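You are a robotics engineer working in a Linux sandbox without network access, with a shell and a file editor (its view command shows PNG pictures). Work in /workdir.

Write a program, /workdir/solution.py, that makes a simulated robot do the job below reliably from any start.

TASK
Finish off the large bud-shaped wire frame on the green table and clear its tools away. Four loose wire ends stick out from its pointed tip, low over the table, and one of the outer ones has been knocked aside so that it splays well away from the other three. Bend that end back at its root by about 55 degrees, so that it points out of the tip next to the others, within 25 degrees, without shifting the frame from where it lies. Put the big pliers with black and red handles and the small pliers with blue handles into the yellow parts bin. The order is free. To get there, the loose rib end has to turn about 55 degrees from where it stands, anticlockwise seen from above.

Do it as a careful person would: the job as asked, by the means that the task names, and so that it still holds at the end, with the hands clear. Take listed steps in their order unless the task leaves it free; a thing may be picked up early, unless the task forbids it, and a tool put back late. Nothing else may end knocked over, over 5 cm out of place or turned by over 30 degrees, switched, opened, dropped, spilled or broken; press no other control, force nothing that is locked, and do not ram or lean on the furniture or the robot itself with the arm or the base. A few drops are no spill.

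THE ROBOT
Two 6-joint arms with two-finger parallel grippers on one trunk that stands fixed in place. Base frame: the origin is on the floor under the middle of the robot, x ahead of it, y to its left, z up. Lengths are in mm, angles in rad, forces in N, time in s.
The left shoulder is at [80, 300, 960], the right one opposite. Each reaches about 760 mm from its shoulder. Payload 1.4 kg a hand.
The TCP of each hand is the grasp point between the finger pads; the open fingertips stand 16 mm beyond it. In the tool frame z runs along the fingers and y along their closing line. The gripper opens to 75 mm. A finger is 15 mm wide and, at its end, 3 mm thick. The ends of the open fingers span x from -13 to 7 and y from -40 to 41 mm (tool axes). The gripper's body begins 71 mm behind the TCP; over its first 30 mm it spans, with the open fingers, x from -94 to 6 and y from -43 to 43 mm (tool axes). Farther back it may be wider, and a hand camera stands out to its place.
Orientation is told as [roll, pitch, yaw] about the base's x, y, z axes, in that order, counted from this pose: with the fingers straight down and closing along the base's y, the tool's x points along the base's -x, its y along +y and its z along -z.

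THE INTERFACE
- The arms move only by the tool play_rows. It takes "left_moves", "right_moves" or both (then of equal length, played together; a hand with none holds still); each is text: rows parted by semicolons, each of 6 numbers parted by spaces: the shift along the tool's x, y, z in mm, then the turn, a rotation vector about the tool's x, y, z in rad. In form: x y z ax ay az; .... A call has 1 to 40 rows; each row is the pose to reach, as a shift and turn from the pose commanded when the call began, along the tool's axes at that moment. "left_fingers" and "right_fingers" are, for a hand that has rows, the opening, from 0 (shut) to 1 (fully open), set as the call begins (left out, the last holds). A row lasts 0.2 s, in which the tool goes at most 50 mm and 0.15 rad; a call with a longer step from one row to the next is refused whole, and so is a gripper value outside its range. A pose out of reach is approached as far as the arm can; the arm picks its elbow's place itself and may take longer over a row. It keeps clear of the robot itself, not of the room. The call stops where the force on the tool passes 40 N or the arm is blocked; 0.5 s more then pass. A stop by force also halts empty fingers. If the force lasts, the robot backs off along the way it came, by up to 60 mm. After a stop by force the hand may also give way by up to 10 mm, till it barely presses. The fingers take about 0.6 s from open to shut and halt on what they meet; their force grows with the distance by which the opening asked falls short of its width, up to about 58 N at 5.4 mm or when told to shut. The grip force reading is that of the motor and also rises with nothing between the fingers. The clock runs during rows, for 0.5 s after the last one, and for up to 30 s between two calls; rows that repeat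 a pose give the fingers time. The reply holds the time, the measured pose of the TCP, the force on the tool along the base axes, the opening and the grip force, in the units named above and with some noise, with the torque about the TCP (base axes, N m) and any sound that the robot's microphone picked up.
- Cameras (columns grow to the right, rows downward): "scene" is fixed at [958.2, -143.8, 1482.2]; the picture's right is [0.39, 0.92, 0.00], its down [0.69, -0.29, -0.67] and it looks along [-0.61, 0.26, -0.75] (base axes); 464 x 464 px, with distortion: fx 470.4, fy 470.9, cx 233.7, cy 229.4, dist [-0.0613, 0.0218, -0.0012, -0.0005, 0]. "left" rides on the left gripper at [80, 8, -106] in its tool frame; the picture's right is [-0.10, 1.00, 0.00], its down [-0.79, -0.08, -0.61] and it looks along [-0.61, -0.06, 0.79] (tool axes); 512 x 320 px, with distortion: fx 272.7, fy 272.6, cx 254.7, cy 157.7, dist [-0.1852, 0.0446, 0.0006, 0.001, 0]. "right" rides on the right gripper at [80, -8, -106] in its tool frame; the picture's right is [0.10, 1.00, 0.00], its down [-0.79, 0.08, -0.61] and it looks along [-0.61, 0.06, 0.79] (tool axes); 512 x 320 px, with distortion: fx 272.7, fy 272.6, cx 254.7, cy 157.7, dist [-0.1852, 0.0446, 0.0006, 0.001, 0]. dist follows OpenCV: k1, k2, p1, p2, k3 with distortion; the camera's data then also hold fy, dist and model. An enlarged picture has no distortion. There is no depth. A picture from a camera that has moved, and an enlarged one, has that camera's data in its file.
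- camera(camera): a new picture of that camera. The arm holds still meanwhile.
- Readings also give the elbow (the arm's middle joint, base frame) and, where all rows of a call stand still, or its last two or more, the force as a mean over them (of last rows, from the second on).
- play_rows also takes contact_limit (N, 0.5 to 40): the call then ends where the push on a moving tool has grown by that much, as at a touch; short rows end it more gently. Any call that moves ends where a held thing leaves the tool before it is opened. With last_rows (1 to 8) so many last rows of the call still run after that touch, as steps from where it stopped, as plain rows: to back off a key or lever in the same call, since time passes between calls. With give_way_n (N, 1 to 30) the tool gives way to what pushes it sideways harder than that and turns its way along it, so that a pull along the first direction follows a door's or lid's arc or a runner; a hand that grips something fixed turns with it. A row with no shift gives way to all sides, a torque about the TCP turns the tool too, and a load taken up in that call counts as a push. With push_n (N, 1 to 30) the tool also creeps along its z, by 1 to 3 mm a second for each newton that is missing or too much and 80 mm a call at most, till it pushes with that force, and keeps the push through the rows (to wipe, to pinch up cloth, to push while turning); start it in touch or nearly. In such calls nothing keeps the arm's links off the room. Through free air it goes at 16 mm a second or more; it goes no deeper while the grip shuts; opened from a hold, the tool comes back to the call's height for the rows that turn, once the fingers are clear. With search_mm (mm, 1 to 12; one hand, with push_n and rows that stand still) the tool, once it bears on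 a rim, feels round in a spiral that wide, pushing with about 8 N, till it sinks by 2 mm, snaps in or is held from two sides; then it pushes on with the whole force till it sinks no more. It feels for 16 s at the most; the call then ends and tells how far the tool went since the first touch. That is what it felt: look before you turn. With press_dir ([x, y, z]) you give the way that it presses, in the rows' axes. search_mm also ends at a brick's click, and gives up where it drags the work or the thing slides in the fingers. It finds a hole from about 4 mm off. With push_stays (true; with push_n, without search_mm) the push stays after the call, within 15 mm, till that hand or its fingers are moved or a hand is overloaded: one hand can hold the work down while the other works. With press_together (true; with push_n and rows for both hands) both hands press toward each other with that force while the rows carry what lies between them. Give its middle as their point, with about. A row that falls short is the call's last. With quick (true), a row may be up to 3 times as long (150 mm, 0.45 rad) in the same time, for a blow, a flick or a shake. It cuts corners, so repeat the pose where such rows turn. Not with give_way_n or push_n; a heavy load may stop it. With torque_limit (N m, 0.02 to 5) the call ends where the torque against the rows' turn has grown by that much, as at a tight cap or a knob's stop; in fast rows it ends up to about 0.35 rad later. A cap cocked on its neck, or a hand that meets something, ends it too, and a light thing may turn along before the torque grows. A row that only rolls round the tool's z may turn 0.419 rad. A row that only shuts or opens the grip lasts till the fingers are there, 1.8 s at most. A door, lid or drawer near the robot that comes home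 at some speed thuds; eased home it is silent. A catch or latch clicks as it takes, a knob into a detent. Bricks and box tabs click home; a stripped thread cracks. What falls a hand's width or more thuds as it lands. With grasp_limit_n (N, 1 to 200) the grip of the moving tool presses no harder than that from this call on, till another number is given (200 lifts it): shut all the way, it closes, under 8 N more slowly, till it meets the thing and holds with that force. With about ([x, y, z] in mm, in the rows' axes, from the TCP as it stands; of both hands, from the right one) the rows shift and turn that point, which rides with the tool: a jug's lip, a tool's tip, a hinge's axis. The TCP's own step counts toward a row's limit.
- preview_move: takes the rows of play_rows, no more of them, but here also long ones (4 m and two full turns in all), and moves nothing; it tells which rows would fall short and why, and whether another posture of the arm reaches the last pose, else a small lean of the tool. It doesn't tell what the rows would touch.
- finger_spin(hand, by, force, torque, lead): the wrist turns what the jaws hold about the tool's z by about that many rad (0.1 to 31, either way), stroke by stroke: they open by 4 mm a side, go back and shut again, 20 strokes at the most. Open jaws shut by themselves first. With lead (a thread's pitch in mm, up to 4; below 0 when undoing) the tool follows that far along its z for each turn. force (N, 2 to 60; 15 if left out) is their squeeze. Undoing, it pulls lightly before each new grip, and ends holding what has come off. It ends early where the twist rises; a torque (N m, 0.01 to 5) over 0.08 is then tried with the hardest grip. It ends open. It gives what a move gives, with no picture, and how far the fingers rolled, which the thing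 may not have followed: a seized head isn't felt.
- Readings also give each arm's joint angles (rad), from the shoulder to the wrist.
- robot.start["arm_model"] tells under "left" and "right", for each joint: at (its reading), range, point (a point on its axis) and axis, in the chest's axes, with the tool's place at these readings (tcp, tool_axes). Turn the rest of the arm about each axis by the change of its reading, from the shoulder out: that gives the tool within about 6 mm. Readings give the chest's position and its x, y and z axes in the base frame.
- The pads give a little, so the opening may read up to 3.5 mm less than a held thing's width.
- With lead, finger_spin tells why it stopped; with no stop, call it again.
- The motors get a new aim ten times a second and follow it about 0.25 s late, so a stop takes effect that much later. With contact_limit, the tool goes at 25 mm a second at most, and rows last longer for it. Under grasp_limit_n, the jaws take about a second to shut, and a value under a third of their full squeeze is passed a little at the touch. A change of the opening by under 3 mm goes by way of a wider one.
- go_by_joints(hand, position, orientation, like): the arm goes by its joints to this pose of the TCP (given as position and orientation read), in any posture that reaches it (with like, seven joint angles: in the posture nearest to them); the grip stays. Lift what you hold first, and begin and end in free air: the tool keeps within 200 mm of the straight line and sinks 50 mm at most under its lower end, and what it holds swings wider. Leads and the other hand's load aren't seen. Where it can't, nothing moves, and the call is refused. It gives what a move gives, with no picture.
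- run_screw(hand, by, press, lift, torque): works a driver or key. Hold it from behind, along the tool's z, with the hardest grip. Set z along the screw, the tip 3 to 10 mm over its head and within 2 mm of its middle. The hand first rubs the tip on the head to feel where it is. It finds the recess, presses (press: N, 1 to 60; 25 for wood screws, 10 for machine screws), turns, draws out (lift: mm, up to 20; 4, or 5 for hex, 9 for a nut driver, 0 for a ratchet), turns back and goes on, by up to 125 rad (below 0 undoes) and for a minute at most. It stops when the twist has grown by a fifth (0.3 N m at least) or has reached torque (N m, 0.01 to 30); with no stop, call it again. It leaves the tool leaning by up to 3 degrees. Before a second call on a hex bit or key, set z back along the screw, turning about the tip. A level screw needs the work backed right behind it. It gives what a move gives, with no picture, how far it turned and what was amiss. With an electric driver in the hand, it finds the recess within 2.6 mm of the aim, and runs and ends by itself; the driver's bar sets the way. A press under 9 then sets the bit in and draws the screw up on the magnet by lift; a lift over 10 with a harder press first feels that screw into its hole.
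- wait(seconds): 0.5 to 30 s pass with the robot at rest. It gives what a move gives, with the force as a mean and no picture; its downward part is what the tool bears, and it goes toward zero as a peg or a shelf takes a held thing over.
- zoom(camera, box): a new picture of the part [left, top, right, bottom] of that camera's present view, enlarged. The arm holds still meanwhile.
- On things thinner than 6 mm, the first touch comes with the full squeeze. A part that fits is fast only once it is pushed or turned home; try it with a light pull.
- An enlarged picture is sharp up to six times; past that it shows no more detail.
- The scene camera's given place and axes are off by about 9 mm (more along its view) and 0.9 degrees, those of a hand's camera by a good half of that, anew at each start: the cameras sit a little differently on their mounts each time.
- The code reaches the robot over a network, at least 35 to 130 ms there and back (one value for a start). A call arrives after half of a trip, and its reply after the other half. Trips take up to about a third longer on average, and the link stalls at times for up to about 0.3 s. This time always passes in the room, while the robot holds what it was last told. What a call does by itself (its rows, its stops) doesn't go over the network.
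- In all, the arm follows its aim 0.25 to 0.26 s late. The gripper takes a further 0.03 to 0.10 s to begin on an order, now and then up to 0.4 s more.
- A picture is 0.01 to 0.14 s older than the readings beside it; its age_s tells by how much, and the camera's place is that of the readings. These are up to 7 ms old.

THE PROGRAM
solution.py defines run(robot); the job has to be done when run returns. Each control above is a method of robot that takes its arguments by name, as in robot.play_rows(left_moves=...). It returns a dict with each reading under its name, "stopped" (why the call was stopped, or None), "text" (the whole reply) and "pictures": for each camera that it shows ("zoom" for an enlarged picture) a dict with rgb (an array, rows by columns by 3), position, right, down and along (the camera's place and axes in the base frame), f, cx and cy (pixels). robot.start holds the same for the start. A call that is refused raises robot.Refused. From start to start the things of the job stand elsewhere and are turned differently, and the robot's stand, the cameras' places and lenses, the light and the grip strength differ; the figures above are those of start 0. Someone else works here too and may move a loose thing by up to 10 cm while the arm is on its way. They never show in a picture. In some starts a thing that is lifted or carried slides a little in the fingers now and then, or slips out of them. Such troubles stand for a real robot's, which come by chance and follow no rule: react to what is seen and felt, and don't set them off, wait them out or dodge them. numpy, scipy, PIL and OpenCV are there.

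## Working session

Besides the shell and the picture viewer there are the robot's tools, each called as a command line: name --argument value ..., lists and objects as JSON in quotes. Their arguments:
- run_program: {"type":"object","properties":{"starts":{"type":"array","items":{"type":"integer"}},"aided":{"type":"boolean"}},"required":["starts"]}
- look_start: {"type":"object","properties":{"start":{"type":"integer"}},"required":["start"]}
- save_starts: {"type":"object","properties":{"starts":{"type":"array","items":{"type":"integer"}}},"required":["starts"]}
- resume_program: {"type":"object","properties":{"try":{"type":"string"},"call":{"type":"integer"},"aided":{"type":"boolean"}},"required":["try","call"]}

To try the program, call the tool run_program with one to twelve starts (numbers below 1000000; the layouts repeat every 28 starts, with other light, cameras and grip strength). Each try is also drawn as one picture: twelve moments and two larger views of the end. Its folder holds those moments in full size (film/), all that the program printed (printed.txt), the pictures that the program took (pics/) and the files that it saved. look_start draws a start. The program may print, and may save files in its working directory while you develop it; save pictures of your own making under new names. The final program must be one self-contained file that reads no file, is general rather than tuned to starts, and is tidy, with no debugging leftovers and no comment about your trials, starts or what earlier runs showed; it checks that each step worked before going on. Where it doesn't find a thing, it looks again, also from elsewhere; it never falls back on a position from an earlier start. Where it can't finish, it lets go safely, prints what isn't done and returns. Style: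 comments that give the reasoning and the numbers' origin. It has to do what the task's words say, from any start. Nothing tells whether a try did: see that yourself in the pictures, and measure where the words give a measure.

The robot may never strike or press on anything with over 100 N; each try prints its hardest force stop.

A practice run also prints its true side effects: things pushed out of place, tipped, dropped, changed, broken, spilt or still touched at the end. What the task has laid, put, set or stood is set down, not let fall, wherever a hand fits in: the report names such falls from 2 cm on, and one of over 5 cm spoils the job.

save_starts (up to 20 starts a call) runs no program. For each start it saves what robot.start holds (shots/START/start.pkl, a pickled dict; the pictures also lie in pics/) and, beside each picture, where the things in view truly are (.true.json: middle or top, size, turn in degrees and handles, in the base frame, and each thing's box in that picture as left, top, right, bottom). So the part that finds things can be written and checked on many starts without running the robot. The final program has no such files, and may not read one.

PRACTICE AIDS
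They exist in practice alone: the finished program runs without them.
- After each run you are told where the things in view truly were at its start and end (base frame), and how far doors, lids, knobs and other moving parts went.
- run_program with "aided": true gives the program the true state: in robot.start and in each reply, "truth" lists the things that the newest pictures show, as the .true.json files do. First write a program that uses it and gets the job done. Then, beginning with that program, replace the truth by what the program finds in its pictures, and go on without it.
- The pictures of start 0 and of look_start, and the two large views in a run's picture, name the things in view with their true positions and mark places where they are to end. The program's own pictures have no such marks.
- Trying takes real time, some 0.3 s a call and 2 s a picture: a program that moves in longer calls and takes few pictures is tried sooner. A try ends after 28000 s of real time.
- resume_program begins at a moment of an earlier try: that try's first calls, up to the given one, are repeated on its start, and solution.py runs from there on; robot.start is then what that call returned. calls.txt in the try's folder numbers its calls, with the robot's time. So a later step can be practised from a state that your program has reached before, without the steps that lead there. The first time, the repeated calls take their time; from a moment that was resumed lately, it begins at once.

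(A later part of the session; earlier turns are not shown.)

```bash
cd /workdir && head -c 1500 dev/src/b_model.py && echo ... && cat dev/src/c_frame.py dev/src/d_arm.py
```

```text
RIBS = """
-206,6,185 -197,-30,162 -187,-44,150 -178,-60,141 -173,-69,131 -168,-74,124 -163,-78,118
-153,-86,111 -136,-97,102 -119,-104,93 -64,-127,57; -67,-99,31 -81,-89,33 -106,-65,37 -131,-42,43
-153,-18,51 -183,17,65 -191,31,72 -198,62,83 -201,72,90 -205,88,106; -13,-138,26 -57,-117,40
-105,-86,55 -126,-70,62 -159,-39,74 -167,-29,80 -181,-13,92 -193,3,101 -198,19,109 -206,54,129;
-184,23,68 -172,43,50 -158,62,34 -148,73,25 -131,87,13 -115,95,3; -106,121,6 -121,120,14
-150,121,37 -161,120,48 -169,116,56 -181,105,66 -190,90,74 -200,58,94 -206,40,116; -10,-131,20
-34,-103,19 -64,-72,14 -92,-37,13 -118,-6,17 -126,5,20 -148,43,25 -157,63,30 -161,73,33 -170,98,48
-172,118,60; -156,84,207 -129,84,208 -100,86,212 -62,84,211 -31,84,214 -15,81,212 4,77,212
29,74,216 49,73,215 66,70,213 101,70,209 124,65,206 143,62,202; -174,-105,181 -172,-108,179
-164,-113,170 -147,-121,151 -126,-134,128 -110,-142,114 -96,-144,103 -40,-151,64 -13,-154,42;
53,180,0 53,139,2 52,105,1; -190,119,96 -181,121,101 -161,127,121 -144,132,133 -134,135,139
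-122,138,143; -126,143,137 -149,137,118 -162,134,105 -175,130,88; -92,149,140 -80,150,139
-60,150,141 -48,146,143 -19,141,153 1,136,158 22,131,157 44,129,159 58,130,158 82,130,154
96,129,153 102,128,153 130,122,150 169,110,148; -126,116,173 -108,115,176 -82,117,183 -68,116,184
-40,111,183 -14,112,186 -2,112,185 26,110,179 56,112,178 78,111,175 99,109,173 121,108,172
153,101,166; -53,121,176 -60,112,185 -72,95,197 -78,80,214 -83,65,225 -94,40,239; -17,-185,1...


def wire_points(lines, step=2.5):
    """Points along wires, and the wires' directions there."""
    points = [along_line(line, step) for line in lines]
    return np.vstack(points), np.vstack([unit(np.gradient(p, axis=0)) for p in points])


NEAT_ENDS = [[(7, -166, 39), (6, -188, 38), (1, -225, 34), (1, -263, 30)],
             [(19, -163, 44), (22, -187, 48), (33, -230, 54), (39, -272, 60)],
             [(34, -162, 40), (42, -178, 42), (54, -211, 41), (68, -241, 39)]]
ROOT = np.array([-6.0, -155.0, 36.0])
SPLAYED_END = np.array([ROOT, (-21, -158, 43), (-46, -170, 56), (-72, -176, 68)])
HINGE = unit(np.array([0.45, -0.11, 0.89]))
RIB_LINES = [[[float(n) for n in corner.split(",")] for corner in line.split()]
             for line in RIBS.split(";")]
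WIRE, WIRE_WAY = wire_points(RIB_LINES + NEAT_ENDS)


class Wires:
    """The thin grey lines that a view shows against the green cloth."""

    def __init__(self, view, distance):
        self.view = view
        width = max(2.0, 2.0 * view.f / distance)  # the wire is about 2 mm thick
        image = blur(view.rgb, max(0.6, width / 4))
        around = disc(int(2 * width + 2) | 1)
        red, blue = ((image[..., k] + 4) / (image[..., 1] + 4) for k in (0, 2))
        # A wire is greyer than the cloth beside it. So is a highlight on a crease, but that
        # only adds white light, whereas a wire also takes green light away.
        grey = (red + blue) / 2
        cloth = cv2.morphologyEx(grey, cv2.MORPH_OPEN, around)
        greyer = (grey - cloth) / np.maximum(1 - cloth, 0.15)
        light = (image / 255) ** 2.2
        green = np.maximum(light[..., 1] - (light[..., 0] + light[..., 2]) / 2, 0)
        filled = cv2.morphologyEx(green, cv2.MORPH_CLOSE, around)
        hiding = (filled - green) / (filled + 0.002) * np.clip((0.97 - light[..., 1]) / 0.2, 0, 1)
        self.on_cloth = view.valid & (blur(image[..., 1] - image[..., 0], 3) > 12)
        for share in (red, blue):
            self.on_cloth &= cv2.morphologyEx(share, cv2.MORPH_OPEN, around) < 0.88
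        self.strength = np.clip(np.minimum(greyer, hiding), 0, 1) * self.on_cloth
        self.trace(max(1.2, width / 3))

    def trace(self, sigma):
        """For every pixel, the nearest point on a wire's middle line and the normal there."""
        level = np.sqrt(self.strength).astype(np.float32)
        smooth, xx, yy, xy = (ndimage.gaussian_filter(level, sigma, order=order)
                              for order in ((0, 0), (0, 2), (2, 0), (1, 1)))
        sharpness = (np.hypot((xx - yy) / 2, xy) - (xx + yy) / 2) * sigma ** 2
        angle = np.arctan2(-2 * xy, yy - xx) / 2
        normal = np.dstack([np.cos(angle), np.sin(angle)])
        pixel = np.dstack(np.indices(level.shape, np.float32)[::-1])
        ahead, behind = (cv2.remap(smooth, pixel + s * normal, None, cv2.INTER_LINEAR)
                         for s in (1, -1))
        crest = (sharpness > 0.04) & (smooth >= ahead) & (smooth >= behind)
        offset = np.clip((ahead - behind) / (2 * (2 * smooth - ahead - behind) + 1e-6), -0.5, 0.5)
        self.gap, nearest = ndimage.distance_transform_edt(~crest, return_indices=True)
        self.crest = (pixel + offset[..., None] * normal)[tuple(nearest)]
        self.normal = normal[tuple(nearest)]

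    def contrast(self, sigma):
        """Positive on wires, and zero on average, so that a thicket scores nothing."""
        level = np.clip(2.5 * self.strength, 0, 1)
        return blur(level, sigma) - blur(level, 3 * sigma + 2)

    def match(self, points, ways, camera, slack):
        """Pair model points with seen wires. A seen wire and the camera span a plane; returns
        which points lie over the cloth, how well each fits (0 to 1, for a slack in mm), the
        planes' normals and the points' distances from them."""
        pixels, depth = self.view.project(points, camera)
        rounded = np.round(pixels).astype(int)
        inside = np.clip(rounded, 0, np.array(self.gap.shape[::-1]) - 1)
        at = inside[:, 1], inside[:, 0]
        seen = (inside == rounded).all(1) & self.on_cloth[at] & (depth > 30)
        across = self.normal[at]
        level = dot(across, self.view.rays(self.crest[at])[:, :2])
        normal = unit(np.c_[across, -level]) @ camera[:3, :3].T
        miss = dot(points - camera[:3, 3], normal)
        apart = np.maximum(np.abs(miss), (self.gap[at] - 0.7) * depth / self.view.f)
        fit = seen * np.exp(-(apart / slack) ** 2 / 2 - (dot(normal, ways) / 0.15) ** 2 / 2)
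        return seen, fit, normal, miss

    def align(self, points, ways, camera):
        """Move the camera till the model lies on the seen wires (iterated closest points).
        Returns the share that fits, the camera, and the information on the camera's twist."""
        # Ten points along a wire count as one measurement, as their errors go together.
        damping = np.diag([0.05 ** -2] * 3 + [12.0 ** -2] * 3)
        for slack in [4] * 4 + [2.5] * 5 + [1.5] * 4 + [1] * 4:
            seen, fit, normal, miss = self.match(points, ways, camera, slack)
            lever = np.c_[np.cross(points - camera[:3, 3], normal), normal]
            information = lever.T @ (lever * fit[:, None]) / 10
            camera = nudged(camera, np.linalg.solve(information + damping,
                                                    lever.T @ (fit * miss) / 10))
        return fit.sum() / (seen.sum() + 100), camera, information

    def slide(self, points, camera, reach, contrast):
        """The camera, panned by up to reach (rad) to where the points meet most wire."""
        span = int(reach * self.view.f)
        padded = np.pad(contrast, 2 * span)
        pixels = np.round(self.view.project(points, camera)[0]).astype(int) + span
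        total = np.zeros((2 * span + 1, 2 * span + 1), np.float32)
        for u, v in pixels[((pixels >= 0) & (pixels + 2 * span < padded.shape[::-1])).all(1)]:
            total += padded[v:v + 2 * span + 1, u:u + 2 * span + 1]
        shift = np.array(np.unravel_index(total.argmax(), total.shape)[::-1]) - span
        middle = np.median(pixels, 0) - span
        pan = np.cross(*unit(self.view.rays([middle + shift, middle])))
        return nudged(camera, np.r_[camera[:3, :3] @ pan, 0, 0, 0])


# ---------------------------------------------------------------- the arms' build

# Read off robot.start["arm_model"]: a turning base, three joints in the arm's upright plane,
# a joint that leans the hand out of that plane, and a roll.
UPPER_ARM, FOREARM, WRIST_LINK, SHOULDER_OUT, ELBOW_CRANK = 264.0, 252.3, 73.9, 20.0, 0.240
HUB = np.array([-43.7, 0.0, -166.5])  # where the last two axes meet, in the tool's axes
LOWEST = np.array([-2.58, -1.53, 0.45, -1.53, -1.53, -2.05])  # the elbow stays short of straight
HIGHEST = np.array([3.01, 2.05, 3.05, 1.53, 1.53, 2.05])
OPEN = 75.0


def joints_for(base, T):
    """Joint angles that give the poses T; out of reach, the elbow is straight."""
    R = T[..., :3, :3]
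    hub = T[..., :3, 3] + R @ HUB - base
    swing = np.arctan2(hub[..., 1], hub[..., 0])
    local = turn(Z, -swing) @ R
    pitch = np.arctan2(local[..., 0, 2], local[..., 2, 2]) % (2 * np.pi)
    local = turn(Y, -pitch) @ local
    lean = np.arcsin(np.clip(local[..., 1, 2], -1, 1))
    roll = np.arctan2(-local[..., 0, 1], local[..., 0, 0])
    out = np.hypot(hub[..., 0], hub[..., 1]) - SHOULDER_OUT - WRIST_LINK * np.sin(pitch)
    up = hub[..., 2] - WRIST_LINK * np.cos(pitch)
    fold = np.arccos(np.clip((out ** 2 + up ** 2 - UPPER_ARM ** 2 - FOREARM ** 2)
                             / (2 * UPPER_ARM * FOREARM), -1, 1))
    shoulder = np.arctan2(out, up) - np.arctan2(FOREARM * np.sin(fold),
                                                UPPER_ARM + FOREARM * np.cos(fold))
    elbow = fold + ELBOW_CRANK
    return np.stack([swing, shoulder, elbow, pitch - shoulder - elbow, lean, roll], -1)


def chain(base, q):
    """For joint angles: the tool's pose, a point on each joint's axis, and the axes."""
    swing, shoulder, elbow, wrist, lean, roll = np.moveaxis(q, -1, 0)
    plane = turn(Z, swing)
    out, side = plane[..., 0], plane[..., 1]
    points = [base + 0 * out, base + SHOULDER_OUT * out]
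    for length, slope in ((UPPER_ARM, shoulder), (FOREARM, shoulder + elbow - ELBOW_CRANK),
                          (WRIST_LINK, shoulder + elbow + wrist)):
        link = plane @ turn(Y, slope)
        points.append(points[-1] + length * link[..., 2])
    R = link @ turn(X, -lean) @ turn(Z, roll)
    axes = [plane[..., 2], side, side, side, link[..., 0], R[..., 2]]
    return pose(points[-1] - R @ HUB, R), np.stack(points + points[-1:], -2), np.stack(axes, -2)


def joint_room(q):
    """How far the tightest joint is from its limit."""
    return np.minimum(q - LOWEST, HIGHEST - q).min(-1)


def finger_points(opening, side):
    """One finger's outline in the tool's axes: a flat pad that tapers from the root (x -92 to 6,
    24 mm thick, at z -45) to the tip, as measured in pictures of the hand."""
    edges = [[(6, 2, 16), (6, 2, -45)], [(-12, 2, 16), (-50, 2, -25), (-92, 2, -45)],
             [(-3, 3, 16), (-8, 12, -15), (-12, 24, -45)], [(6, 24, -50), (-92, 24, -50)],
             [(-25, 14, -25), (-60, 18, -42)]]
    points = np.vstack([along_line(edge, 11) for edge in edges])
    return (points + [0, opening / 2, 0]) * [1, side, 1]


def hand_balls(opening):
    """The hand as balls (x, y, z, radius): fingers, gripper body, motors and camera."""
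    fingers = np.vstack([finger_points(opening, side) for side in (1, -1)])
    body = grid(np.linspace(-84, -4, 6), np.linspace(-33, 33, 5), [-68, -82])
    parts = [(fingers, 1), (body, 11), ([(-44, 0, -105), (-44, 0, -130)], 33),
             (along_line([(-10, 0, -120), (70, 0, -120)], 15), 10),
             (grid([88], [-16, 0, 16], [-116]), 17)]
    return np.vstack([np.c_[points, np.full(len(points), radius)] for points, radius in parts])


def arm_balls(base, q):
    """The wrist's motors and the two long links as balls, in the base frame."""
    _, points, axes = chain(base, q)
    shoulder, elbow, wrist, hub = (points[..., k, :] for k in (1, 2, 3, 4))
    balls = [(hub - s * axes[..., 4, :], 36) for s in (0, 25)]
    balls += [(wrist + s * axes[..., 3, :], 38) for s in (-15, 15)] + [((hub + wrist) / 2, 42)]
    balls += [(wrist + s * (elbow - wrist), 45) for s in (0.2, 0.4, 0.6, 0.8, 1)]
    balls += [((shoulder + elbow) / 2, 50)]
    return np.stack([centre for centre, _ in balls], -2), np.array([r for _, r in balls])


class Misreading:
    """How a hand's true pose differs from the read one, learnt from views of the frame.

    Most of it acts as fixed offsets of the six joints (about 0.035 rad, for the 2 to 6 degrees
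    that the hand is off by), of the arm's base (12 mm, as the scene camera placed the frame) and
    of the camera on its mount. The rest changes smoothly with posture. Both are one Gaussian
    process, whose value is the twist from the read pose to the true one."""

    SPREAD = np.array([0.035] * 6 + [12, 12, 5] + [0.008] * 3 + [1.5] * 3)
    REST = np.array([0.007] * 3 + [2.5] * 3)

    def __init__(self, base):
        self.base = base
        self.poses, self.twists, self.noises = np.zeros((0, 4, 4)), np.zeros(0), []

    def levers(self, T):
        _, points, axes = chain(self.base, joints_for(self.base, T))
        J = np.zeros((len(T), 15, 6))
        J[:, :6] = np.concatenate([axes, np.cross(axes, T[:, None, :3, 3] - points)], -1)
        J[:, 6:9, 3:] = np.eye(3)
        J[:, 9:12, :3] = J[:, 12:, 3:] = np.swapaxes(T[:, :3, :3], 1, 2)
        return (np.swapaxes(J, 1, 2) * self.SPREAD).reshape(-1, 15)

    def covariance(self, A, B):
        apart = (A[:, None, :3] - B[None, :, :3]) / [1, 1, 1, 150]
        alike = np.exp(-(apart ** 2).sum((2, 3)) / 2)
        return self.levers(A) @ self.levers(B).T + np.kron(alike, np.diag(self.REST ** 2))

    def learn(self, read, true, noise):
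        self.poses = np.r_[self.poses, read[None]]
        self.twists = np.r_[self.twists, twist_between(read, true)]
        self.noises.append(noise)
        self.inverse = np.linalg.inv(self.covariance(self.poses, self.poses)
                                     + block_diag(*self.noises))

    def twist(self, T):
        if not self.noises:
            return np.zeros(T.shape[:-2] + (6,))
        weights = self.inverse @ self.twists
        twists = self.covariance(T.reshape(-1, 4, 4), self.poses) @ weights
        return twists.reshape(T.shape[:-2] + (6,))

    def doubt(self, T):
        """The standard deviations of the twist at one pose."""
        left = self.covariance(T[None], T[None])
        if self.noises:
            shared = self.covariance(T[None], self.poses)
            left = left - shared @ self.inverse @ shared.T
        return np.sqrt(np.diag(left))

    def true(self, read):
        return nudged(read, self.twist(read))

    def read(self, true):
        return nudged(true, -self.twist(nudged(true, -self.twist(true))))
```

```bash
cd /workdir && cat dev/src/e_room.py dev/src/f_move.py
```

```text
# ---------------------------------------------------------------- what is in the way

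FIELD_CORNER, FIELD_STEP = np.array([-300.0, -354.0, 0.0]), 6.0
BIN_HALF = np.array([75.0, 117.5])
BIN_HEIGHT, BIN_FRONT, BIN_FLOOR = 125.0, 72.0, TABLE + 4
BIN_WALLS = [((71.5, 0, 0), (3.5, 117.5, BIN_HEIGHT)), ((0, 114, 0), (75, 3.5, BIN_HEIGHT)),
             ((0, -114, 0), (75, 3.5, BIN_FRONT))]


def box_distance(points, middle, half):
    beyond = np.abs(points - middle) - half
    return np.linalg.norm(np.maximum(beyond, 0), axis=-1) + np.minimum(beyond.max(-1), 0)


def inside_of(T, points):
    """Points of the base frame in the axes of T."""
    return (points - T[:3, 3]) @ T[:3, :3]


def frame_field():
    """Distances from the frame's hull and its three neat ends, on a grid 80 mm wider than it."""
    faces = ConvexHull(np.vstack(RIB_LINES)).equations.astype(np.float32)
    ends = cKDTree(wire_points(NEAT_ENDS)[0])
    layers = []
    for x in range(101):
        points = FIELD_CORNER + FIELD_STEP * grid([x], range(106), range(65))
        hull = (points.astype(np.float32) @ faces[:, :3].T + faces[:, 3]).max(1)
        layers.append(np.minimum(hull, ends.query(points)[0] - 1).reshape(106, 65))
    return np.array(layers, np.float32)


class Room:
    """The things on the table, as far as they have been found."""

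    def __init__(self):
        self.frame = self.bin = None
        self.posts = []
        self.field = frame_field()

    def frame_distance(self, points):
        cells = (inside_of(self.frame, points) - FIELD_CORNER) / FIELD_STEP
        return ndimage.map_coordinates(self.field, np.moveaxis(cells, -1, 0), order=1,
                                       mode="nearest")

    def bin_distance(self, points):
        if self.bin is None:
            return np.full(points.shape[:-1], np.inf)
        local = inside_of(self.bin, points)
        local[..., 0] = np.abs(local[..., 0])
        return np.min([box_distance(local, *wall) for wall in BIN_WALLS], 0)

    def distance(self, points):
        """Distance from all that stands on the table."""
        distance = np.minimum(self.frame_distance(points), self.bin_distance(points))
        for middle, half in self.posts:
            distance = np.minimum(distance, box_distance(points, middle, half))
        return distance


# ---------------------------------------------------------------- moving an arm

def blend(base, A, B, step):
    """Poses after A up to B: the TCP goes straight, and the tool turns as evenly moving joints
    would turn it, which keeps the wrist within its range."""
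    a, b = joints_for(base, A), joints_for(base, B)
    shift = B[:3, 3] - A[:3, 3]
    count = int(max(np.linalg.norm(shift), 250 * np.linalg.norm(b - a)) / step) + 1
    share = np.arange(1, count + 1)[:, None] / count
    return pose(A[:3, 3] + share * shift, chain(base, a + share * (b - a))[0][:, :3, :3])


class Arm:
    """One arm with its hand and camera. Poses are true ones unless they are called read."""

    def __init__(self, robot, name, room):
        self.robot, self.name, self.room = robot, name, room
        self.side = 1 if name == "left" else -1
        self.base = np.array([60, 300 * self.side, 0]) + np.array(robot.start["chest position"])
        self.misreading = Misreading(self.base)
        self.reply = robot.start
        self.opening = OPEN
        self.load = np.zeros((0, 4))
        self.fingers = np.eye(4)  # the fingers' true place, in the tool axes that the camera has
        self.sense = np.zeros(6)
        self.dice = np.random.default_rng(0)

    def reading(self, name):
        return np.array(self.reply[f"{self.name}_{name}"], float)

    @property
    def read_pose(self):
        axes = Rotation.from_euler("xyz", self.reading("orientation")).as_matrix()
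        return pose(self.reading("position"), axes * [-1, 1, -1])

    @property
    def pose(self):
        return self.true(self.read_pose)

    def true(self, read):
        return self.misreading.true(read) @ self.fingers

    def read(self, true):
        return self.misreading.read(true @ np.linalg.inv(self.fingers))

    def reach(self, T):
        return joint_room(joints_for(self.base, self.read(T)))

    def balls(self, T, opening=None):
        """Centres (base frame) and radii of balls that stand for hand, load and arm."""
        hand = np.vstack([hand_balls(self.opening if opening is None else opening), self.load])
        centres, radii = arm_balls(self.base, joints_for(self.base, T))
        return np.concatenate([carry(T, hand[:, :3]), centres], -2), np.r_[hand[:, 3], radii]

    def clearance(self, T, opening=None):
        centres, radii = self.balls(T, opening)
        return (np.minimum(self.room.distance(centres), centres[..., 2] - TABLE) - radii).min(-1)

    def roominess(self, T, opening=None):
        """Like clearance, but the fingertips, whose place is best known, may come twice as near."""
        centres, radii = self.balls(T, opening)
        gaps = np.minimum(self.room.distance(centres), centres[..., 2] - TABLE) - radii
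        return (gaps * np.where(radii < 2, 2, 1)).min(-1)

    def with_friction(self, read_poses):
        """A joint trails its command by a fixed angle, so one that turns back stands still for
        twice that. Returns the poses with that much added, and each joint's last direction.
        Measured in free air: 3 to 4 mrad, and 25 mrad for each metre of reach at the shoulder."""
        q = joints_for(self.base, np.r_[self.read_pose[None], read_poses])
        senses = [self.sense]
        for step in np.diff(q, axis=0):
            senses.append(np.clip(senses[-1] + step / 0.0015, -1, 1))
        trail = np.tile([0.003, 0, 0.004, 0.003, 0.003, 0.003], (len(read_poses), 1))
        trail[:, 1] = 0.025e-3 * np.linalg.norm((read_poses[:, :3, 3] - self.base)[:, :2], axis=1)
        return chain(self.base, q[1:] + trail * (senses[1:] - self.sense))[0], senses[-1]

    def play(self, read_poses, **options):
        """Go through read poses; returns why the arm stopped early, if it did."""
        origin = self.read_pose
        read_poses, self.sense = self.with_friction(read_poses)
        if "opening" in options:
            self.opening = options.pop("opening")
            options[f"{self.name}_fingers"] = self.opening / OPEN
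        # In 20 rows the tool turns by less than a half turn, so rotation vectors stay smooth.
        for first in range(0, len(read_poses), 20):
            rows = np.linalg.inv(origin) @ read_poses[first:first + 20]
            text = "; ".join(" ".join(f"{n:.4f}" for n in row)
                             for row in np.c_[rows[:, :3, 3], rotvec(rows[:, :3, :3])])
            self.reply = self.robot.play_rows(**{f"{self.name}_moves": text}, **options)
            if self.reply["stopped"]:
                return self.reply["stopped"]
            origin = origin @ rows[-1]
        return None

    def glide(self, *goals, step=20.0, **options):
        """Straight through the goals, with no regard to the room, and a last row at rest."""
        stops = np.r_[self.read_pose[None], self.read(np.array(goals))]
        rows = np.vstack([blend(self.base, a, b, step) for a, b in zip(stops, stops[1:])])
        return self.play(np.r_[rows, rows[-1:]], **options)

    def edge_to(self, goal, step=6.0, **options):
        """A short, exact move. Turning the shoulder back a little is a matter of luck (10 mm of
        dead band), so then the elbow and the wrist do its part, at the price of a slight tilt."""
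        now, read = joints_for(self.base, self.read_pose), self.read(goal)
        q = joints_for(self.base, read)
        back = q[1] - now[1]
        if back * self.sense[1] < 0:
            _, points, axes = chain(self.base, q)
            effect = np.c_[np.cross(axes, read[:3, 3] - points), 40 * axes][1:4].T
            shares = np.linalg.lstsq(effect[:, 1:], effect[:, 0] * back, rcond=None)[0]
            if np.linalg.norm(effect @ np.r_[-back, shares]) < 2:
                q[1:4] += np.r_[-back, shares]
        rows = chain(self.base, np.linspace(now, q, len(blend(self.base, self.read_pose, read, step)) + 1))[0]
        return self.play(np.r_[rows[1:], rows[-1:]], **options)

    def settle(self, goal, within=1.5):
        """Repeat the remaining step till the TCP is there."""
        for _ in range(4):
            if np.linalg.norm((self.pose - goal)[:3, 3]) < within or self.edge_to(goal):
                return

    def grip(self, opening, **options):
        return self.play(np.array([self.read_pose] * 3), opening=opening, **options)

    def way_to(self, goal, margin):
        """The shortest of many ways, by up to two stops, that keeps the margin; close to its
        ends it need only be as clear as they are."""
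        start = self.pose
        ends = np.array([start, goal])
        clear_ends = self.clearance(ends)
        ways = [[]]
        q = joints_for(self.base, ends)
        for count in [1] * 150 + [2] * 150:
            share = np.sort(self.dice.uniform(0, 1, (count, 1)), 0)
            axes = chain(self.base, q[0] + share * (q[1] - q[0]))[0][:, :3, :3]
            place = start[:3, 3] + share * (goal - start)[:3, 3]
            offset = self.dice.normal([-20, 0, 70], [45, 45, 50], (count, 3))
            ways.append(list(pose(place + offset, axes)))
        ways.sort(key=lambda way: np.linalg.norm(
            np.diff([T[:3, 3] for T in [start, *way, goal]], axis=0), axis=1).sum())
        best, best_spare = None, -margin / 2
        for way in ways:
            stops = self.read(np.array([start, *way, goal]))
            read = np.vstack([blend(self.base, a, b, 15) for a, b in zip(stops, stops[1:])])
            if joint_room(joints_for(self.base, read)).min() < 0:
                continue
            true = self.true(read)
            gone = np.linalg.norm(true[:, None, :3, 3] - ends[:, :3, 3], axis=-1)
            spare = (self.clearance(true) - np.minimum(
                margin, (0.8 * clear_ends - 2 + 0.2 * gone).min(1))).min()
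            if spare > best_spare:
                best, best_spare = way, spare
            if spare >= 0:
                break
        if best is None:
            raise Trouble(f"the {self.name} arm finds no free way")
        return [*best, goal]

    def go(self, goal, margin=30.0, **options):
        stopped = self.glide(*self.way_to(goal, margin), **options)
        if stopped:
            raise Trouble(f"the {self.name} arm was stopped on its way: {stopped}")
```

```bash
cd /workdir && cat dev/src/g_see.py dev/src/h_bend.py dev/x1.py dev/x2.py dev/load.py
```

```text
# ---------------------------------------------------------------- looking

def zoomed(robot, name, camera, points, least):
    """An enlarged view round the points, of at least that share of the picture's width."""
    lens = robot.start["pictures"][name]
    local = inside_of(camera, points)
    flat = local[:, :2] / np.maximum(local[:, 2:], 20)
    squared = np.minimum(dot(flat, flat), 1.5)[:, None]
    k1, k2 = lens["dist"][:2]
    pixels = flat * (1 + k1 * squared + k2 * squared ** 2) * lens["f"] + [lens["cx"], lens["cy"]]
    size = np.array(lens["rgb"].shape[1::-1])
    low, high = np.clip([pixels.min(0), pixels.max(0)], 0, size)
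    half = size * np.clip(((high - low) / size).max(), least, 0.98) / 2
    middle = np.clip((low + high) / 2, half, size - half - 1)
    box = [int(n) for n in np.r_[middle - half, middle + half]]
    return View(robot.zoom(camera=name, box=box)["pictures"]["zoom"])


def frame_wires(frame):
    return carry(frame, WIRE), WIRE_WAY @ frame[:3, :3].T


def find_frame(robot, wide):
    """The frame's pose, and the correction that puts the scene camera right relative to it."""
    view = View(wide)
    wires = Wires(view, 800)
    contrast = wires.contrast(2.5)
    places = grid(np.arange(450, 900, 6), np.arange(-150, 400, 6), [TABLE])
    for yaws in np.radians([0]), np.radians(np.arange(-40, 41, 4)):
        guesses = []
        for yaw in yaws:
            points = WIRE[::6] @ turn(Z, yaw).T
            score = sample(contrast, view.project(places[:, None] + points)[0]).mean(1)
            for _ in range(5):
                best = places[score.argmax()]
                score[np.linalg.norm(places - best, axis=1) < 15] = -1
                frame = lying(*best[:2], yaw)
                guesses.append((*wires.align(*frame_wires(frame), view.pose)[:2], frame))
        for _, camera, frame in sorted(guesses, key=lambda guess: -guess[0])[:2]:
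            close = zoomed(robot, "scene", view.pose, carry(frame, WIRE), 0.3)
            close_wires = Wires(close, 800)
            lens = np.linalg.inv(view.pose) @ close.pose
            share, camera, _ = close_wires.align(*frame_wires(frame), camera @ lens)
            share, camera, _ = close_wires.align(*frame_wires(frame), camera)
            print("scene share", round(share, 2))
            if share > 0.2:
                # The picture fixes the camera relative to the frame. Of the base frame it says
                # nothing, so keep the camera's given place and heading over the table.
                camera = camera @ np.linalg.inv(lens)
                back = pose(0 * Z, turn(Z, twist_between(camera, view.pose)[2]))
                back[:2, 3] = (view.pose - back @ camera)[:2, 3]
                return back @ frame, back @ camera @ np.linalg.inv(view.pose)
    return None


class Eye:
    """A hand's camera. Each look at the frame also teaches the arm where it truly is."""

    def __init__(self, arm):
        self.arm, self.room = arm, arm.room
        self.mount = np.linalg.inv(arm.read_pose) @ View(arm.robot.start["pictures"][arm.name]).pose
        self.finger_shifts = []
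        self.fingers_found = False

    @property
    def camera(self):
        return self.arm.misreading.true(self.arm.read_pose) @ self.mount

    def look(self):
        """The whole picture, placed where the camera truly is."""
        arm = self.arm
        view = View(arm.robot.camera(camera=arm.name)["pictures"][arm.name])
        view.pose = self.camera
        if arm.opening == OPEN:
            self.find_fingers(view)
        return view

    def study(self, points, least=0.4):
        """The wires round these points, in a view that the frame has placed; None if it doesn't
        show. Only an enlarged picture is sharp enough for that."""
        arm = self.arm
        view = zoomed(arm.robot, arm.name, self.camera, points, least)
        mount = np.linalg.inv(arm.read_pose) @ view.pose
        view.pose = arm.misreading.true(arm.read_pose) @ mount
        wires = self.register(view)
        if wires:
            arm.misreading.learn(arm.read_pose, view.pose @ np.linalg.inv(mount), view.noise)
        return wires

    def register(self, view):
        """Lay the frame's model on the view, and so correct the view's pose."""
        points, ways = frame_wires(self.room.frame)
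        pixels, depth = view.project(points)
        near = (depth > 50) & (np.abs(pixels - view.centre) < view.centre + 0.1 * view.f).all(1)
        if near.sum() < 200:
            return None
        points, ways, depth = points[near], ways[near], depth[near]
        distance = np.percentile(depth, 30)
        wires = Wires(view, distance)
        doubt = self.arm.misreading.doubt(self.arm.read_pose)
        tilt = np.linalg.norm(doubt[:3])
        reach = min(1.5 * tilt + 1.5 * np.linalg.norm(doubt[3:]) / distance, 0.2)
        contrast = wires.contrast(2.5)
        sight = unit(points.mean(0) - view.pose[:3, 3])
        results = [wires.align(points, ways, view.pose)]
        for roll in [0] if tilt < 0.03 else np.radians([-6, -4, -2, 0, 2, 4, 6]):
            rolled = nudged(view.pose, np.r_[roll * sight, 0, 0, 0])
            for part in points[depth < 1.2 * distance], points[::2]:
                results.append(wires.align(points, ways, wires.slide(part, rolled, reach, contrast)))
        camera = max(results, key=lambda result: result[0])[1]
        share, camera, information = wires.align(points, ways, camera)
        print("reg %s %.2f" % (self.arm.name[0], share), np.round(twist_between(view.pose, camera) * ([57] * 3 + [1] * 3), 1))
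        if share < 0.25:
            return None
        # The same twist, told about the TCP, with 0.1 degrees and 0.5 mm for the model's faults.
        shift = np.eye(6)
        shift[3:, :3] = np.cross(self.arm.pose[:3, 3] - camera[:3, 3], np.eye(3))
        view.noise = (shift @ np.linalg.inv(information + 1e-4 * np.eye(6)) @ shift.T
                      + np.diag([0.002 ** 2] * 3 + [0.5 ** 2] * 3))
        view.pose = camera
        return wires

    def find_fingers(self, view):
        """The camera sits some millimetres off its given place; the fingers show by how much.
        Slide their outline in space till it has grey inside and green or yellow outside."""
        image = blur(view.rgb, 0.8)
        colourful = np.clip((image[..., 1] - image[..., 2]) / (image[..., 1] + 10), 0, 0.6)
        # The camera sees a finger bounded by its pad's far edge, its back and its tip.
        edge = np.vstack([np.linspace((2, 0, 16), (-12, 0, 15), 8),
                          np.linspace((4, 3.6, 12), (4, 7, -10), 8), [(4, 1.5, 16)] * 4])
        outward = np.repeat([(0, -1.2, 0), (0, 1.2, 0), (0, 0, 2)], (8, 8, 4), 0)
        outline = np.array([[(edge + s * outward + Y * self.arm.opening / 2) * [1, side, 1]
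                             for side in (-1, 1)] for s in (1, -1)])
        shift = np.zeros(3)
        for steps in np.arange(-15, 15.1, 1.5), np.arange(-2, 2.1, 0.4):
            shifts = shift + grid(steps, steps, steps)
            outside, inside = sample(colourful, view.project(
                outline[:, None] + shifts[:, None, None], self.mount)[0])
            contrast = (outside - inside).mean(2)
            best = contrast.sum(1).argmax()
            shift = shifts[best]
        self.finger_shifts.append((contrast[best].min(), shift))
        clearest = max(quality for quality, _ in self.finger_shifts)
        self.fingers_found = clearest > 0.2
        if self.fingers_found:
            self.arm.fingers = pose(np.median([shift for quality, shift in self.finger_shifts
                                               if quality > 0.8 * clearest], 0))

    def vantages(self, target, distance, margin, count=3000):
        """Free poses from which the target shows just past the fingertips, the nearest first."""
        arm, dice = self.arm, self.arm.dice
        swing = np.arctan2(*(target - arm.base)[1::-1])
        axes = (turn(Z, dice.normal(swing, 0.4, count)) @ turn(Y, np.pi - dice.uniform(-0.2, 1.3, count))
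                @ turn(X, dice.normal(0, 0.3, count)) @ turn(Z, dice.uniform(-1.8, 1.8, count)))
        rays = unit(np.c_[dice.uniform(-0.4, 0.4, count), dice.uniform(-0.35, -0.1, count), np.ones(count)])
        seen = carry(self.mount, rays * dice.uniform(*distance, (count, 1)))
        poses = pose(target - dot(axes, seen[:, None]), axes)
        poses = poses[(arm.reach(poses) > 0.1) & (poses[:, 0, 3] > 230)]
        poses = poses[arm.clearance(poses) > margin]
        travel = joints_for(arm.base, poses) - joints_for(arm.base, arm.pose)
        return poses[np.argsort(np.linalg.norm(travel, axis=1))]


# ---------------------------------------------------------------- bending the wire end

GOAL_TURN = np.radians(55)
PINCH_OPENING = 22.0


def end_points(turned):
    """The splayed end, turned about its root, in the frame's axes (points 1 mm apart)."""
    return ROOT + (along_line(SPLAYED_END, 1.0) - ROOT) @ turn(HINGE, turned).T


def pinch_poses(frame, turned, attitudes):
    """Poses that have the wire's last 15 mm between the pads. An attitude is a roll about the
    wire, a swivel in the plane of the pads, and a slant of the wire out of that plane."""
    wire = end_points(turned)
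    way = unit(wire[-1] - wire[-15])
    shut = unit(HINGE - way * (HINGE @ way))
    roll, swivel, slant = attitudes.T
    axes = (np.array([np.cross(way, shut), shut, -way]).T
            @ turn(Z, -roll) @ turn(X, slant) @ turn(Y, swivel))
    return frame @ pose(wire[-7] - axes @ [-3, 0, 7], axes)


def backed(T, by):
    return T @ pose([0, 0, -by])


def plan_bend(arm, first, last):
    """Poses that lead the wire from one angle to the other. The frame's wall, the bin and the
    arm's reach leave little room, so the hand changes its attitude on the way: the cheapest
    chain of attitudes, where lack of room costs much and swivelling on the wire a little."""
    axes = np.radians(np.arange(-180, 180, 5)), np.radians(np.arange(-100, 101, 5)), [-0.17, 0, 0.17]
    attitudes, shape = grid(*axes), [len(axis) for axis in axes]
    angles = np.linspace(first, last, int(abs(last - first) / np.radians(7)) + 2)
    steps = grid(range(-2, 3), range(-2, 3), range(-1, 2))
    step_cost = (steps ** 2) @ [0.3, 0.3, 0.3]
    index = np.arange(len(attitudes)).reshape(shape)
    index = np.pad(np.pad(index, ((2, 2), (0, 0), (0, 0)), "wrap"), ((0, 0), (2, 2), (1, 1)), "edge")
    sources = np.array([index[2 + i:, 2 + j:, 1 + k:][:shape[0], :shape[1], :shape[2]].ravel()
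                        for i, j, k in steps])
    total, stages = None, []
    for angle in angles:
        poses = pinch_poses(arm.room.frame, angle, attitudes)
        room = np.full(len(poses), -np.inf)
        able = arm.reach(poses) > 0.05
        if total is None:
            room[able] = arm.roominess(poses[able], PINCH_OPENING)
            able &= arm.reach(backed(poses, 25)) > 0.05
            room[able] = np.minimum(room[able], arm.roominess(backed(poses[able], 25), PINCH_OPENING))
            before, total = None, np.where(able, 0, np.inf)
        else:
            options = total[sources] + step_cost[:, None]
            before, total = sources[options.argmin(0), np.arange(len(poses))], options.min(0)
            able &= total < np.inf
            room[able] = arm.roominess(poses[able], 2)
        total = total + (np.maximum(22 - room, 0) / 4) ** 2 + 10 * np.abs(attitudes[:, 2])
        stages.append((poses, room, before))
    best, chosen = total.argmin(), []
    for poses, room, before in reversed(stages):
        chosen.insert(0, (poses[best], room[best], attitudes[best]))
        best = best if before is None else before[best]
    return angles, chosen

import pickle
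np.set_printoptions(suppress=True,precision=1,linewidth=160)
def setup(robot):
    room=Room(); L,R=Arm(robot,'left',room),Arm(robot,'right',room)
    T={t['name']:t for t in robot.start['truth']}
    room.frame,fix=find_frame(robot,robot.start['pictures']['scene'])
    C=np.array(T['large wire frame']['centre'][:2]); d=room.frame[:2,3]-C
    print('frame off',d,np.degrees(heading(room.frame)))
    b=T['parts bin']; room.bin=room.frame@lying(*(b['centre'][:2]-C),np.radians(b['yaw']),0)
    room.posts=[(carry(room.frame,np.array([[-196,396,60.]]))[0],np.array([20,20,60]))]
    return room,L,R,T,C
def hinges(rep):
    return [(t['name'][10:],t['pivot'],t['now']) for t in rep.get('truth',[]) if 'loose' in t['name'] and abs(t['now'])>1]+[(t['centre'],t['yaw']) for t in rep.get('truth',[]) if t['name']=='large wire frame']
def run(robot):
    room,L,arm,T,C=setup(robot); eye=Eye(arm)
    tip=carry(room.frame,np.array([[-30,-165,55.]]))[0]
    arm.glide(pose([330,-300,960],arm.pose[:3,:3]))
    for dist,margin,k in(((380,450),50,0),((280,350),40,-1),((220,280),25,0)):
        V=eye.vantages(tip,dist,margin); print(len(V))
        arm.go(V[k*len(V)//3],margin); eye.look(); eye.look(tip+60*grid([-1,1],[-1,1],[0]),0.4)
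    W=along_line(SPLAYED_END,1.0); c=W[66]; way=unit(W[74]-W[58]); push=unit(np.cross(HINGE,c-ROOT))
    up=unit(np.cross(way,push)); B=np.array([np.cross(up,-way),up,-way]).T
    G=grid(np.radians(np.arange(-180,180,5)),np.radians(np.arange(-110,111,5)))
    R=turn(way,G[:,0])@B@turn(Y,G[:,1])
    def at(th,back,R): return room.frame@pose(ROOT+turn(HINGE,th)@(c-ROOT)-R@np.array([-3,0,7+back]),R)
    sc=np.full(len(R),99.)
    for th,back,op in((0,45,22),(0,0,22),(.5,0,8),(1,0,8)):
        P=at(th,back,R); sc=np.minimum(sc,np.where(arm.reach(P)>0.08,arm.clearance(P,op),-99))
    n=sc.argmax(); R=R[n]; print('pose',np.degrees(G[n]),sc[n],'y.push',R[:,1]@push)
    arm.grip(22); arm.go(at(0,45,R),20); arm.settle(at(0,45,R)); eye.look(); v=eye.look(carry(room.frame,SPLAYED_END),0.4); arm.settle(at(0,45,R))
    arm.glide(at(0,0,R),step=10); arm.settle(at(0,0,R)); print('off',twist_between(arm.pose,at(0,0,R))[3:]); eye.look(); eye.look(carry(room.frame,SPLAYED_END),0.3)
    arm.grip(8)
    for th in(.15,.3,.5,.75,1.0):
        arm.glide(at(th,0,R),step=4)
        u,v=View(robot.start['pictures']['scene']).project(tip[None])[0][0]
        rep=robot.camera(camera='right')
        print(th,twist_between(arm.pose,at(th,0,R))[3:],arm.reading('ft_force'),hinges(rep))
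    arm.grip(22); arm.glide(at(1,45,R),step=10); eye.look()

import pickle
def run(robot):
    room=Room(); arm=Arm(robot,'right',room); aim=arm.read_pose; log=[]; rng=np.random.default_rng(0)
    def to(T,n=None,hold=1):
        nonlocal aim
        P=blend(arm.base,aim,T); P=np.r_[P,P[-1:].repeat(hold,0)]
        rows=np.linalg.inv(aim)@P
        arm.reply=robot.play_rows(right_moves="; ".join(" ".join(f"{n:.5f}" for n in r) for r in np.c_[rows[:,:3,3],rotvec(rows[:,:3,:3])]))
        aim=T; log.append((T,arm.read_pose,arm.reading('joint angles'),arm.reading('ft_force')))
    log.append((aim,aim,arm.reading('joint angles'),arm.reading('ft_force')))
    to(pose([380,-300,950],aim[:3,:3]))
    for q0 in ([-0.05,0.5,1.5,0.9,0,0],[-0.1,0.95,0.9,0.3,0.5,1.2]):
        q0=np.array(q0); print(chain(arm.base,q0)[0][:3,3]); q=q0.copy(); to(chain(arm.base,q)[0])
        for i in range(45):
            q=q0+np.clip((q-q0)*0.8+rng.normal(0,rng.choice([0.004,0.01,0.03]),6),-.06,.06); to(chain(arm.base,q)[0])
            if i%15==14:
                arm.reply=robot.wait(seconds=2); log.append((aim,arm.read_pose,arm.reading('joint angles'),arm.reading('ft_force')))
    pickle.dump(log,open('log.pkl','wb'))
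import pickle,json,time,sys,glob
exec(''.join(open(f).read() for f in sorted(glob.glob('/workdir/dev/src/*.py'))))
np.set_printoptions(suppress=True,precision=2,linewidth=160)
def rd(r,h): return pose(r[h+'_position'],Rotation.from_euler('xyz',r[h+'_orientation']).as_matrix()@np.diag([-1.,1,-1]))
def truth(s):
    T={}
    for f in('scene','left','right'):
        for t in json.load(open(f'/workdir/shots/{s}/pics/000_{f}.true.json'))['things']: T[t['name']]=t
    return T
_ff=frame_field(); frame_field=lambda:_ff
def layout(s):
    T={}
    for k in(s%28,s%28+28):
        if k<32: T.update(truth(k))
    if 'large wire frame' in T: C=np.array(T['large wire frame']['centre'][:2])
    elif 'thick wooden mandrel' in T: C=np.array(T['thick wooden mandrel']['centre'][:2])-[-196,396]
    else: C=np.array({2:(706,134),7:(732,126),12:(684,84),15:(732,96),22:(648,150),23:(666,144),10:(683,34)}[s%28],float)
    r=Room(); r.frame=lying(*C,0)
    if 'parts bin' in T: b=T['parts bin']; r.bin=lying(*b['centre'][:2],np.radians(b['yaw']))
    r.posts=[(np.r_[C+[-196,396],780],np.array([20,20,60])),(np.r_[C+[-66,516],805],np.array([87,87,85]))]
    return r,T,C
def pic(run,n):
    f=glob.glob(f'/workdir/runs/{run}/pics/{n:03d}_*.png')[-1]; d=json.load(open(f[:-4]+'.json'))
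    d={k:np.array(v) if isinstance(v,list) else v for k,v in d.items()}; d['rgb']=cv2.imread(f)[...,::-1].copy(); return d
```

View /workdir/start0/pics/000_scene.png

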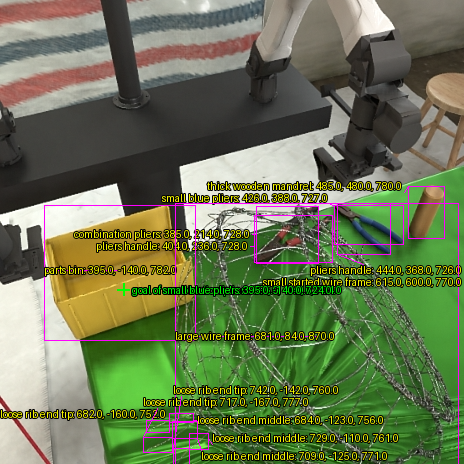

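```bash
cd /workdir && rm -f dev/allviews.pkl dev/handviews7.pkl dev/handviews.pkl; ls runs; ls runs/008_start13 runs/008_start13/pics; cat dev/mont.py; cat shots/13/pics/000_scene.true.json; cat dev/t_plan.py
```

```text
002_start1
004_start0
005_start0
006_start0
006_start1
006_start11
006_start14
006_start16
006_start19
006_start25
006_start27
006_start3
006_start4
007_start11
007_start4
008_start13
009_start13
009_start6
runs/008_start13:
calls.txt
film
film.png
pics
printed.txt
solution.py

runs/008_start13/pics:
000_left.json
000_left.png
000_right.json
000_right.png
000_scene.json
000_scene.png
001_zoom.json
001_zoom.png
004_right.json
004_right.png
005_zoom.json
005_zoom.png
008_right.json
008_right.png
009_zoom.json
009_zoom.png
012_right.json
012_right.png
013_zoom.json
013_zoom.png
019_right.json
019_right.png
020_zoom.json
020_zoom.png
027_right.json
027_right.png
028_zoom.json
028_zoom.png
032_right.json
032_right.png
034_right.json
034_right.png
036_right.json
036_right.png
039_right.json
039_right.png
041_right.json
041_right.png
045_right.json
045_right.png
import sys,cv2,numpy as np,glob
d=sys.argv[1]; cols=int(sys.argv[2]); k=float(sys.argv[3]); ims=[]
for n in sys.argv[4:]:
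    f=glob.glob(f'{d}/{n}*')[0] if n.endswith('g') else glob.glob(f'{d}/pics/{int(n):03d}_*.png')[0]
    im=cv2.imread(f); im=cv2.resize(im,(int(512*k),int(320*k))) if im.shape[1]>im.shape[0] else cv2.copyMakeBorder(cv2.resize(im,(int(320*k),)*2),0,0,0,int(512*k)-int(320*k),0)
    cv2.putText(im,n,(3,14),0,.5,(255,255,0)); ims.append(im)
while len(ims)%cols: ims.append(ims[0]*0)
cv2.imwrite('/workdir/viz/a.png',np.vstack([np.hstack(ims[i:i+cols]) for i in range(0,len(ims),cols)]))
{"time_s": 0.0, "things": [{"name": "combination pliers", "centre": [277.0, 156.0, 728.0], "size": [210.0, 48.0, 19.0], "yaw": -100.0, "tilt": 0, "foot_top_z": [719.0, 738.0], "box": [235, 232, 286, 258]}, {"name": "small blue pliers", "centre": [329.0, 348.0, 727.0], "size": [168.0, 39.0, 15.0], "yaw": -150.0, "tilt": 0, "foot_top_z": [719.0, 734.0], "box": [338, 292, 363, 353]}, {"name": "pliers handle", "centre": [350.0, 331.0, 726.0], "moves": "turns", "axis": [0.0, 0.0, -1.0], "pivot": [297.0, 321.0, 727.0], "now": 6.0, "shut_open": [0.0, 32.0], "box": [330, 296, 342, 351]}, {"name": "thick wooden mandrel", "centre": [382.0, 480.0, 780.0], "size": [40.0, 40.0, 120.0], "yaw": -180.0, "tilt": 0, "foot_top_z": [720.0, 840.0], "box": [395, 328, 441, 379]}, {"name": "parts bin", "centre": [292.0, -140.0, 782.0], "size": [150.0, 235.0, 125.0], "yaw": -180.0, "tilt": 0, "foot_top_z": [720.0, 845.0], "handles": [[292.0, -26.0, 785.0]], "box": [92, 136, 218, 248]}, {"name": "pliers handle", "centre": [305.0, 165.0, 728.0], "moves": "turns", "axis": [0.0, 0.0, -1.0], "pivot": [277.0, 104.0, 728.0], "now": 1.0, "shut_open": [0.0, 32.0], "box": [235, 230, 277, 271]}, {"name": "upright wire end tip", "centre": [533.0, 513.0, 879.0], "moves": "turns", "axis": [-0.97, -0.23, 0.0], "pivot": [533.0, 514.0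, 865.0], "now": -0.0, "shut_open": [0.0, 178.0]}, {"name": "upright wire end middle", "centre": [532.0, 515.0, 851.0], "moves": "turns", "axis": [-0.23, 0.97, 0.05], "pivot": [532.0, 516.0, 836.0], "now": -0.0, "shut_open": [0.0, 178.0]}, {"name": "upright wire end", "centre": [532.0, 516.0, 828.0], "moves": "turns", "axis": [-0.97, -0.23, 0.0], "pivot": [532.0, 516.0, 820.0], "now": -0.0, "shut_open": [0.0, 178.0]}, {"name": "large wire frame", "centre": [578.0, 84.0, 870.0], "size": [439.0, 385.0, 301.0], "yaw": -180.0, "tilt": 0, "foot_top_z": [719.0, 1020.0], "box": [-2, 173, 284, 469]}, {"name": "loose rib end middle", "centre": [544.0, -80.0, 770.0], "moves": "turns", "axis": [-0.3, 0.92, 0.27], "pivot": [557.0, -74.0, 763.0], "now": -0.0, "shut_open": [0.0, 178.0]}, {"name": "short hooked wire end middle", "centre": [654.0, 90.0, 988.0], "moves": "turns", "axis": [-0.25, 0.71, 0.65], "pivot": [642.0, 89.0, 985.0], "now": 0.0, "shut_open": [0.0, 178.0], "box": [102, 303, 115, 315]}, {"name": "small started wire frame", "centre": [512.0, 600.0, 770.0], "size": [174.0, 173.0, 102.0], "yaw": 180.0, "tilt": 0, "foot_top_z": [720.0, 821.0], "box": [411, 395, 471, 467]}, {"name": "short hooked wire end tip", "centre": [665.0, 89.0, 997.0], "moves": "turns", "axis": [-0.26, -0.7, 0.66], "pivot": [666.0, 91.0, 992.0], "now": -0.0, "shut_open": [0.0, 178.0], "box": [97, 307, 106, 316]}, {"name": "long hooked wire end middle", "centre": [739.0, 117.0, 955.0], "moves": "turns", "axis": [-0.21, 0.64, 0.74], "pivot": [726.0, 113.0, 956.0], "now": 0.0, "shut_open": [0.0, 178.0], "box": [77, 374, 90, 394]}, {"name": "long hooked wire end tip", "centre": [739.0, 115.0, 963.0], "moves": "turns", "axis": [0.17, -0.72, 0.67], "pivot": [750.0, 117.0, 959.0], "now": 0.0, "shut_open":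 [0.0, 178.0], "box": [76, 371, 91, 392]}]}exec(open('/workdir/dev/load.py').read())
for s in map(int,sys.argv[1:]):
    room,T,C=layout(s)
    class R: start=pickle.load(open(f'/workdir/shots/{s}/start.pkl','rb'))
    arm=Arm(R,'right',room); t=time.time(); a,ch=plan_bend(arm,0,np.radians(57))
    print(s,'%.1fs'%(time.time()-t),np.array([c[1] for c in ch]).round(),[np.degrees(ch[k][2]).round().astype(int).tolist() for k in(0,4,-1)])
```

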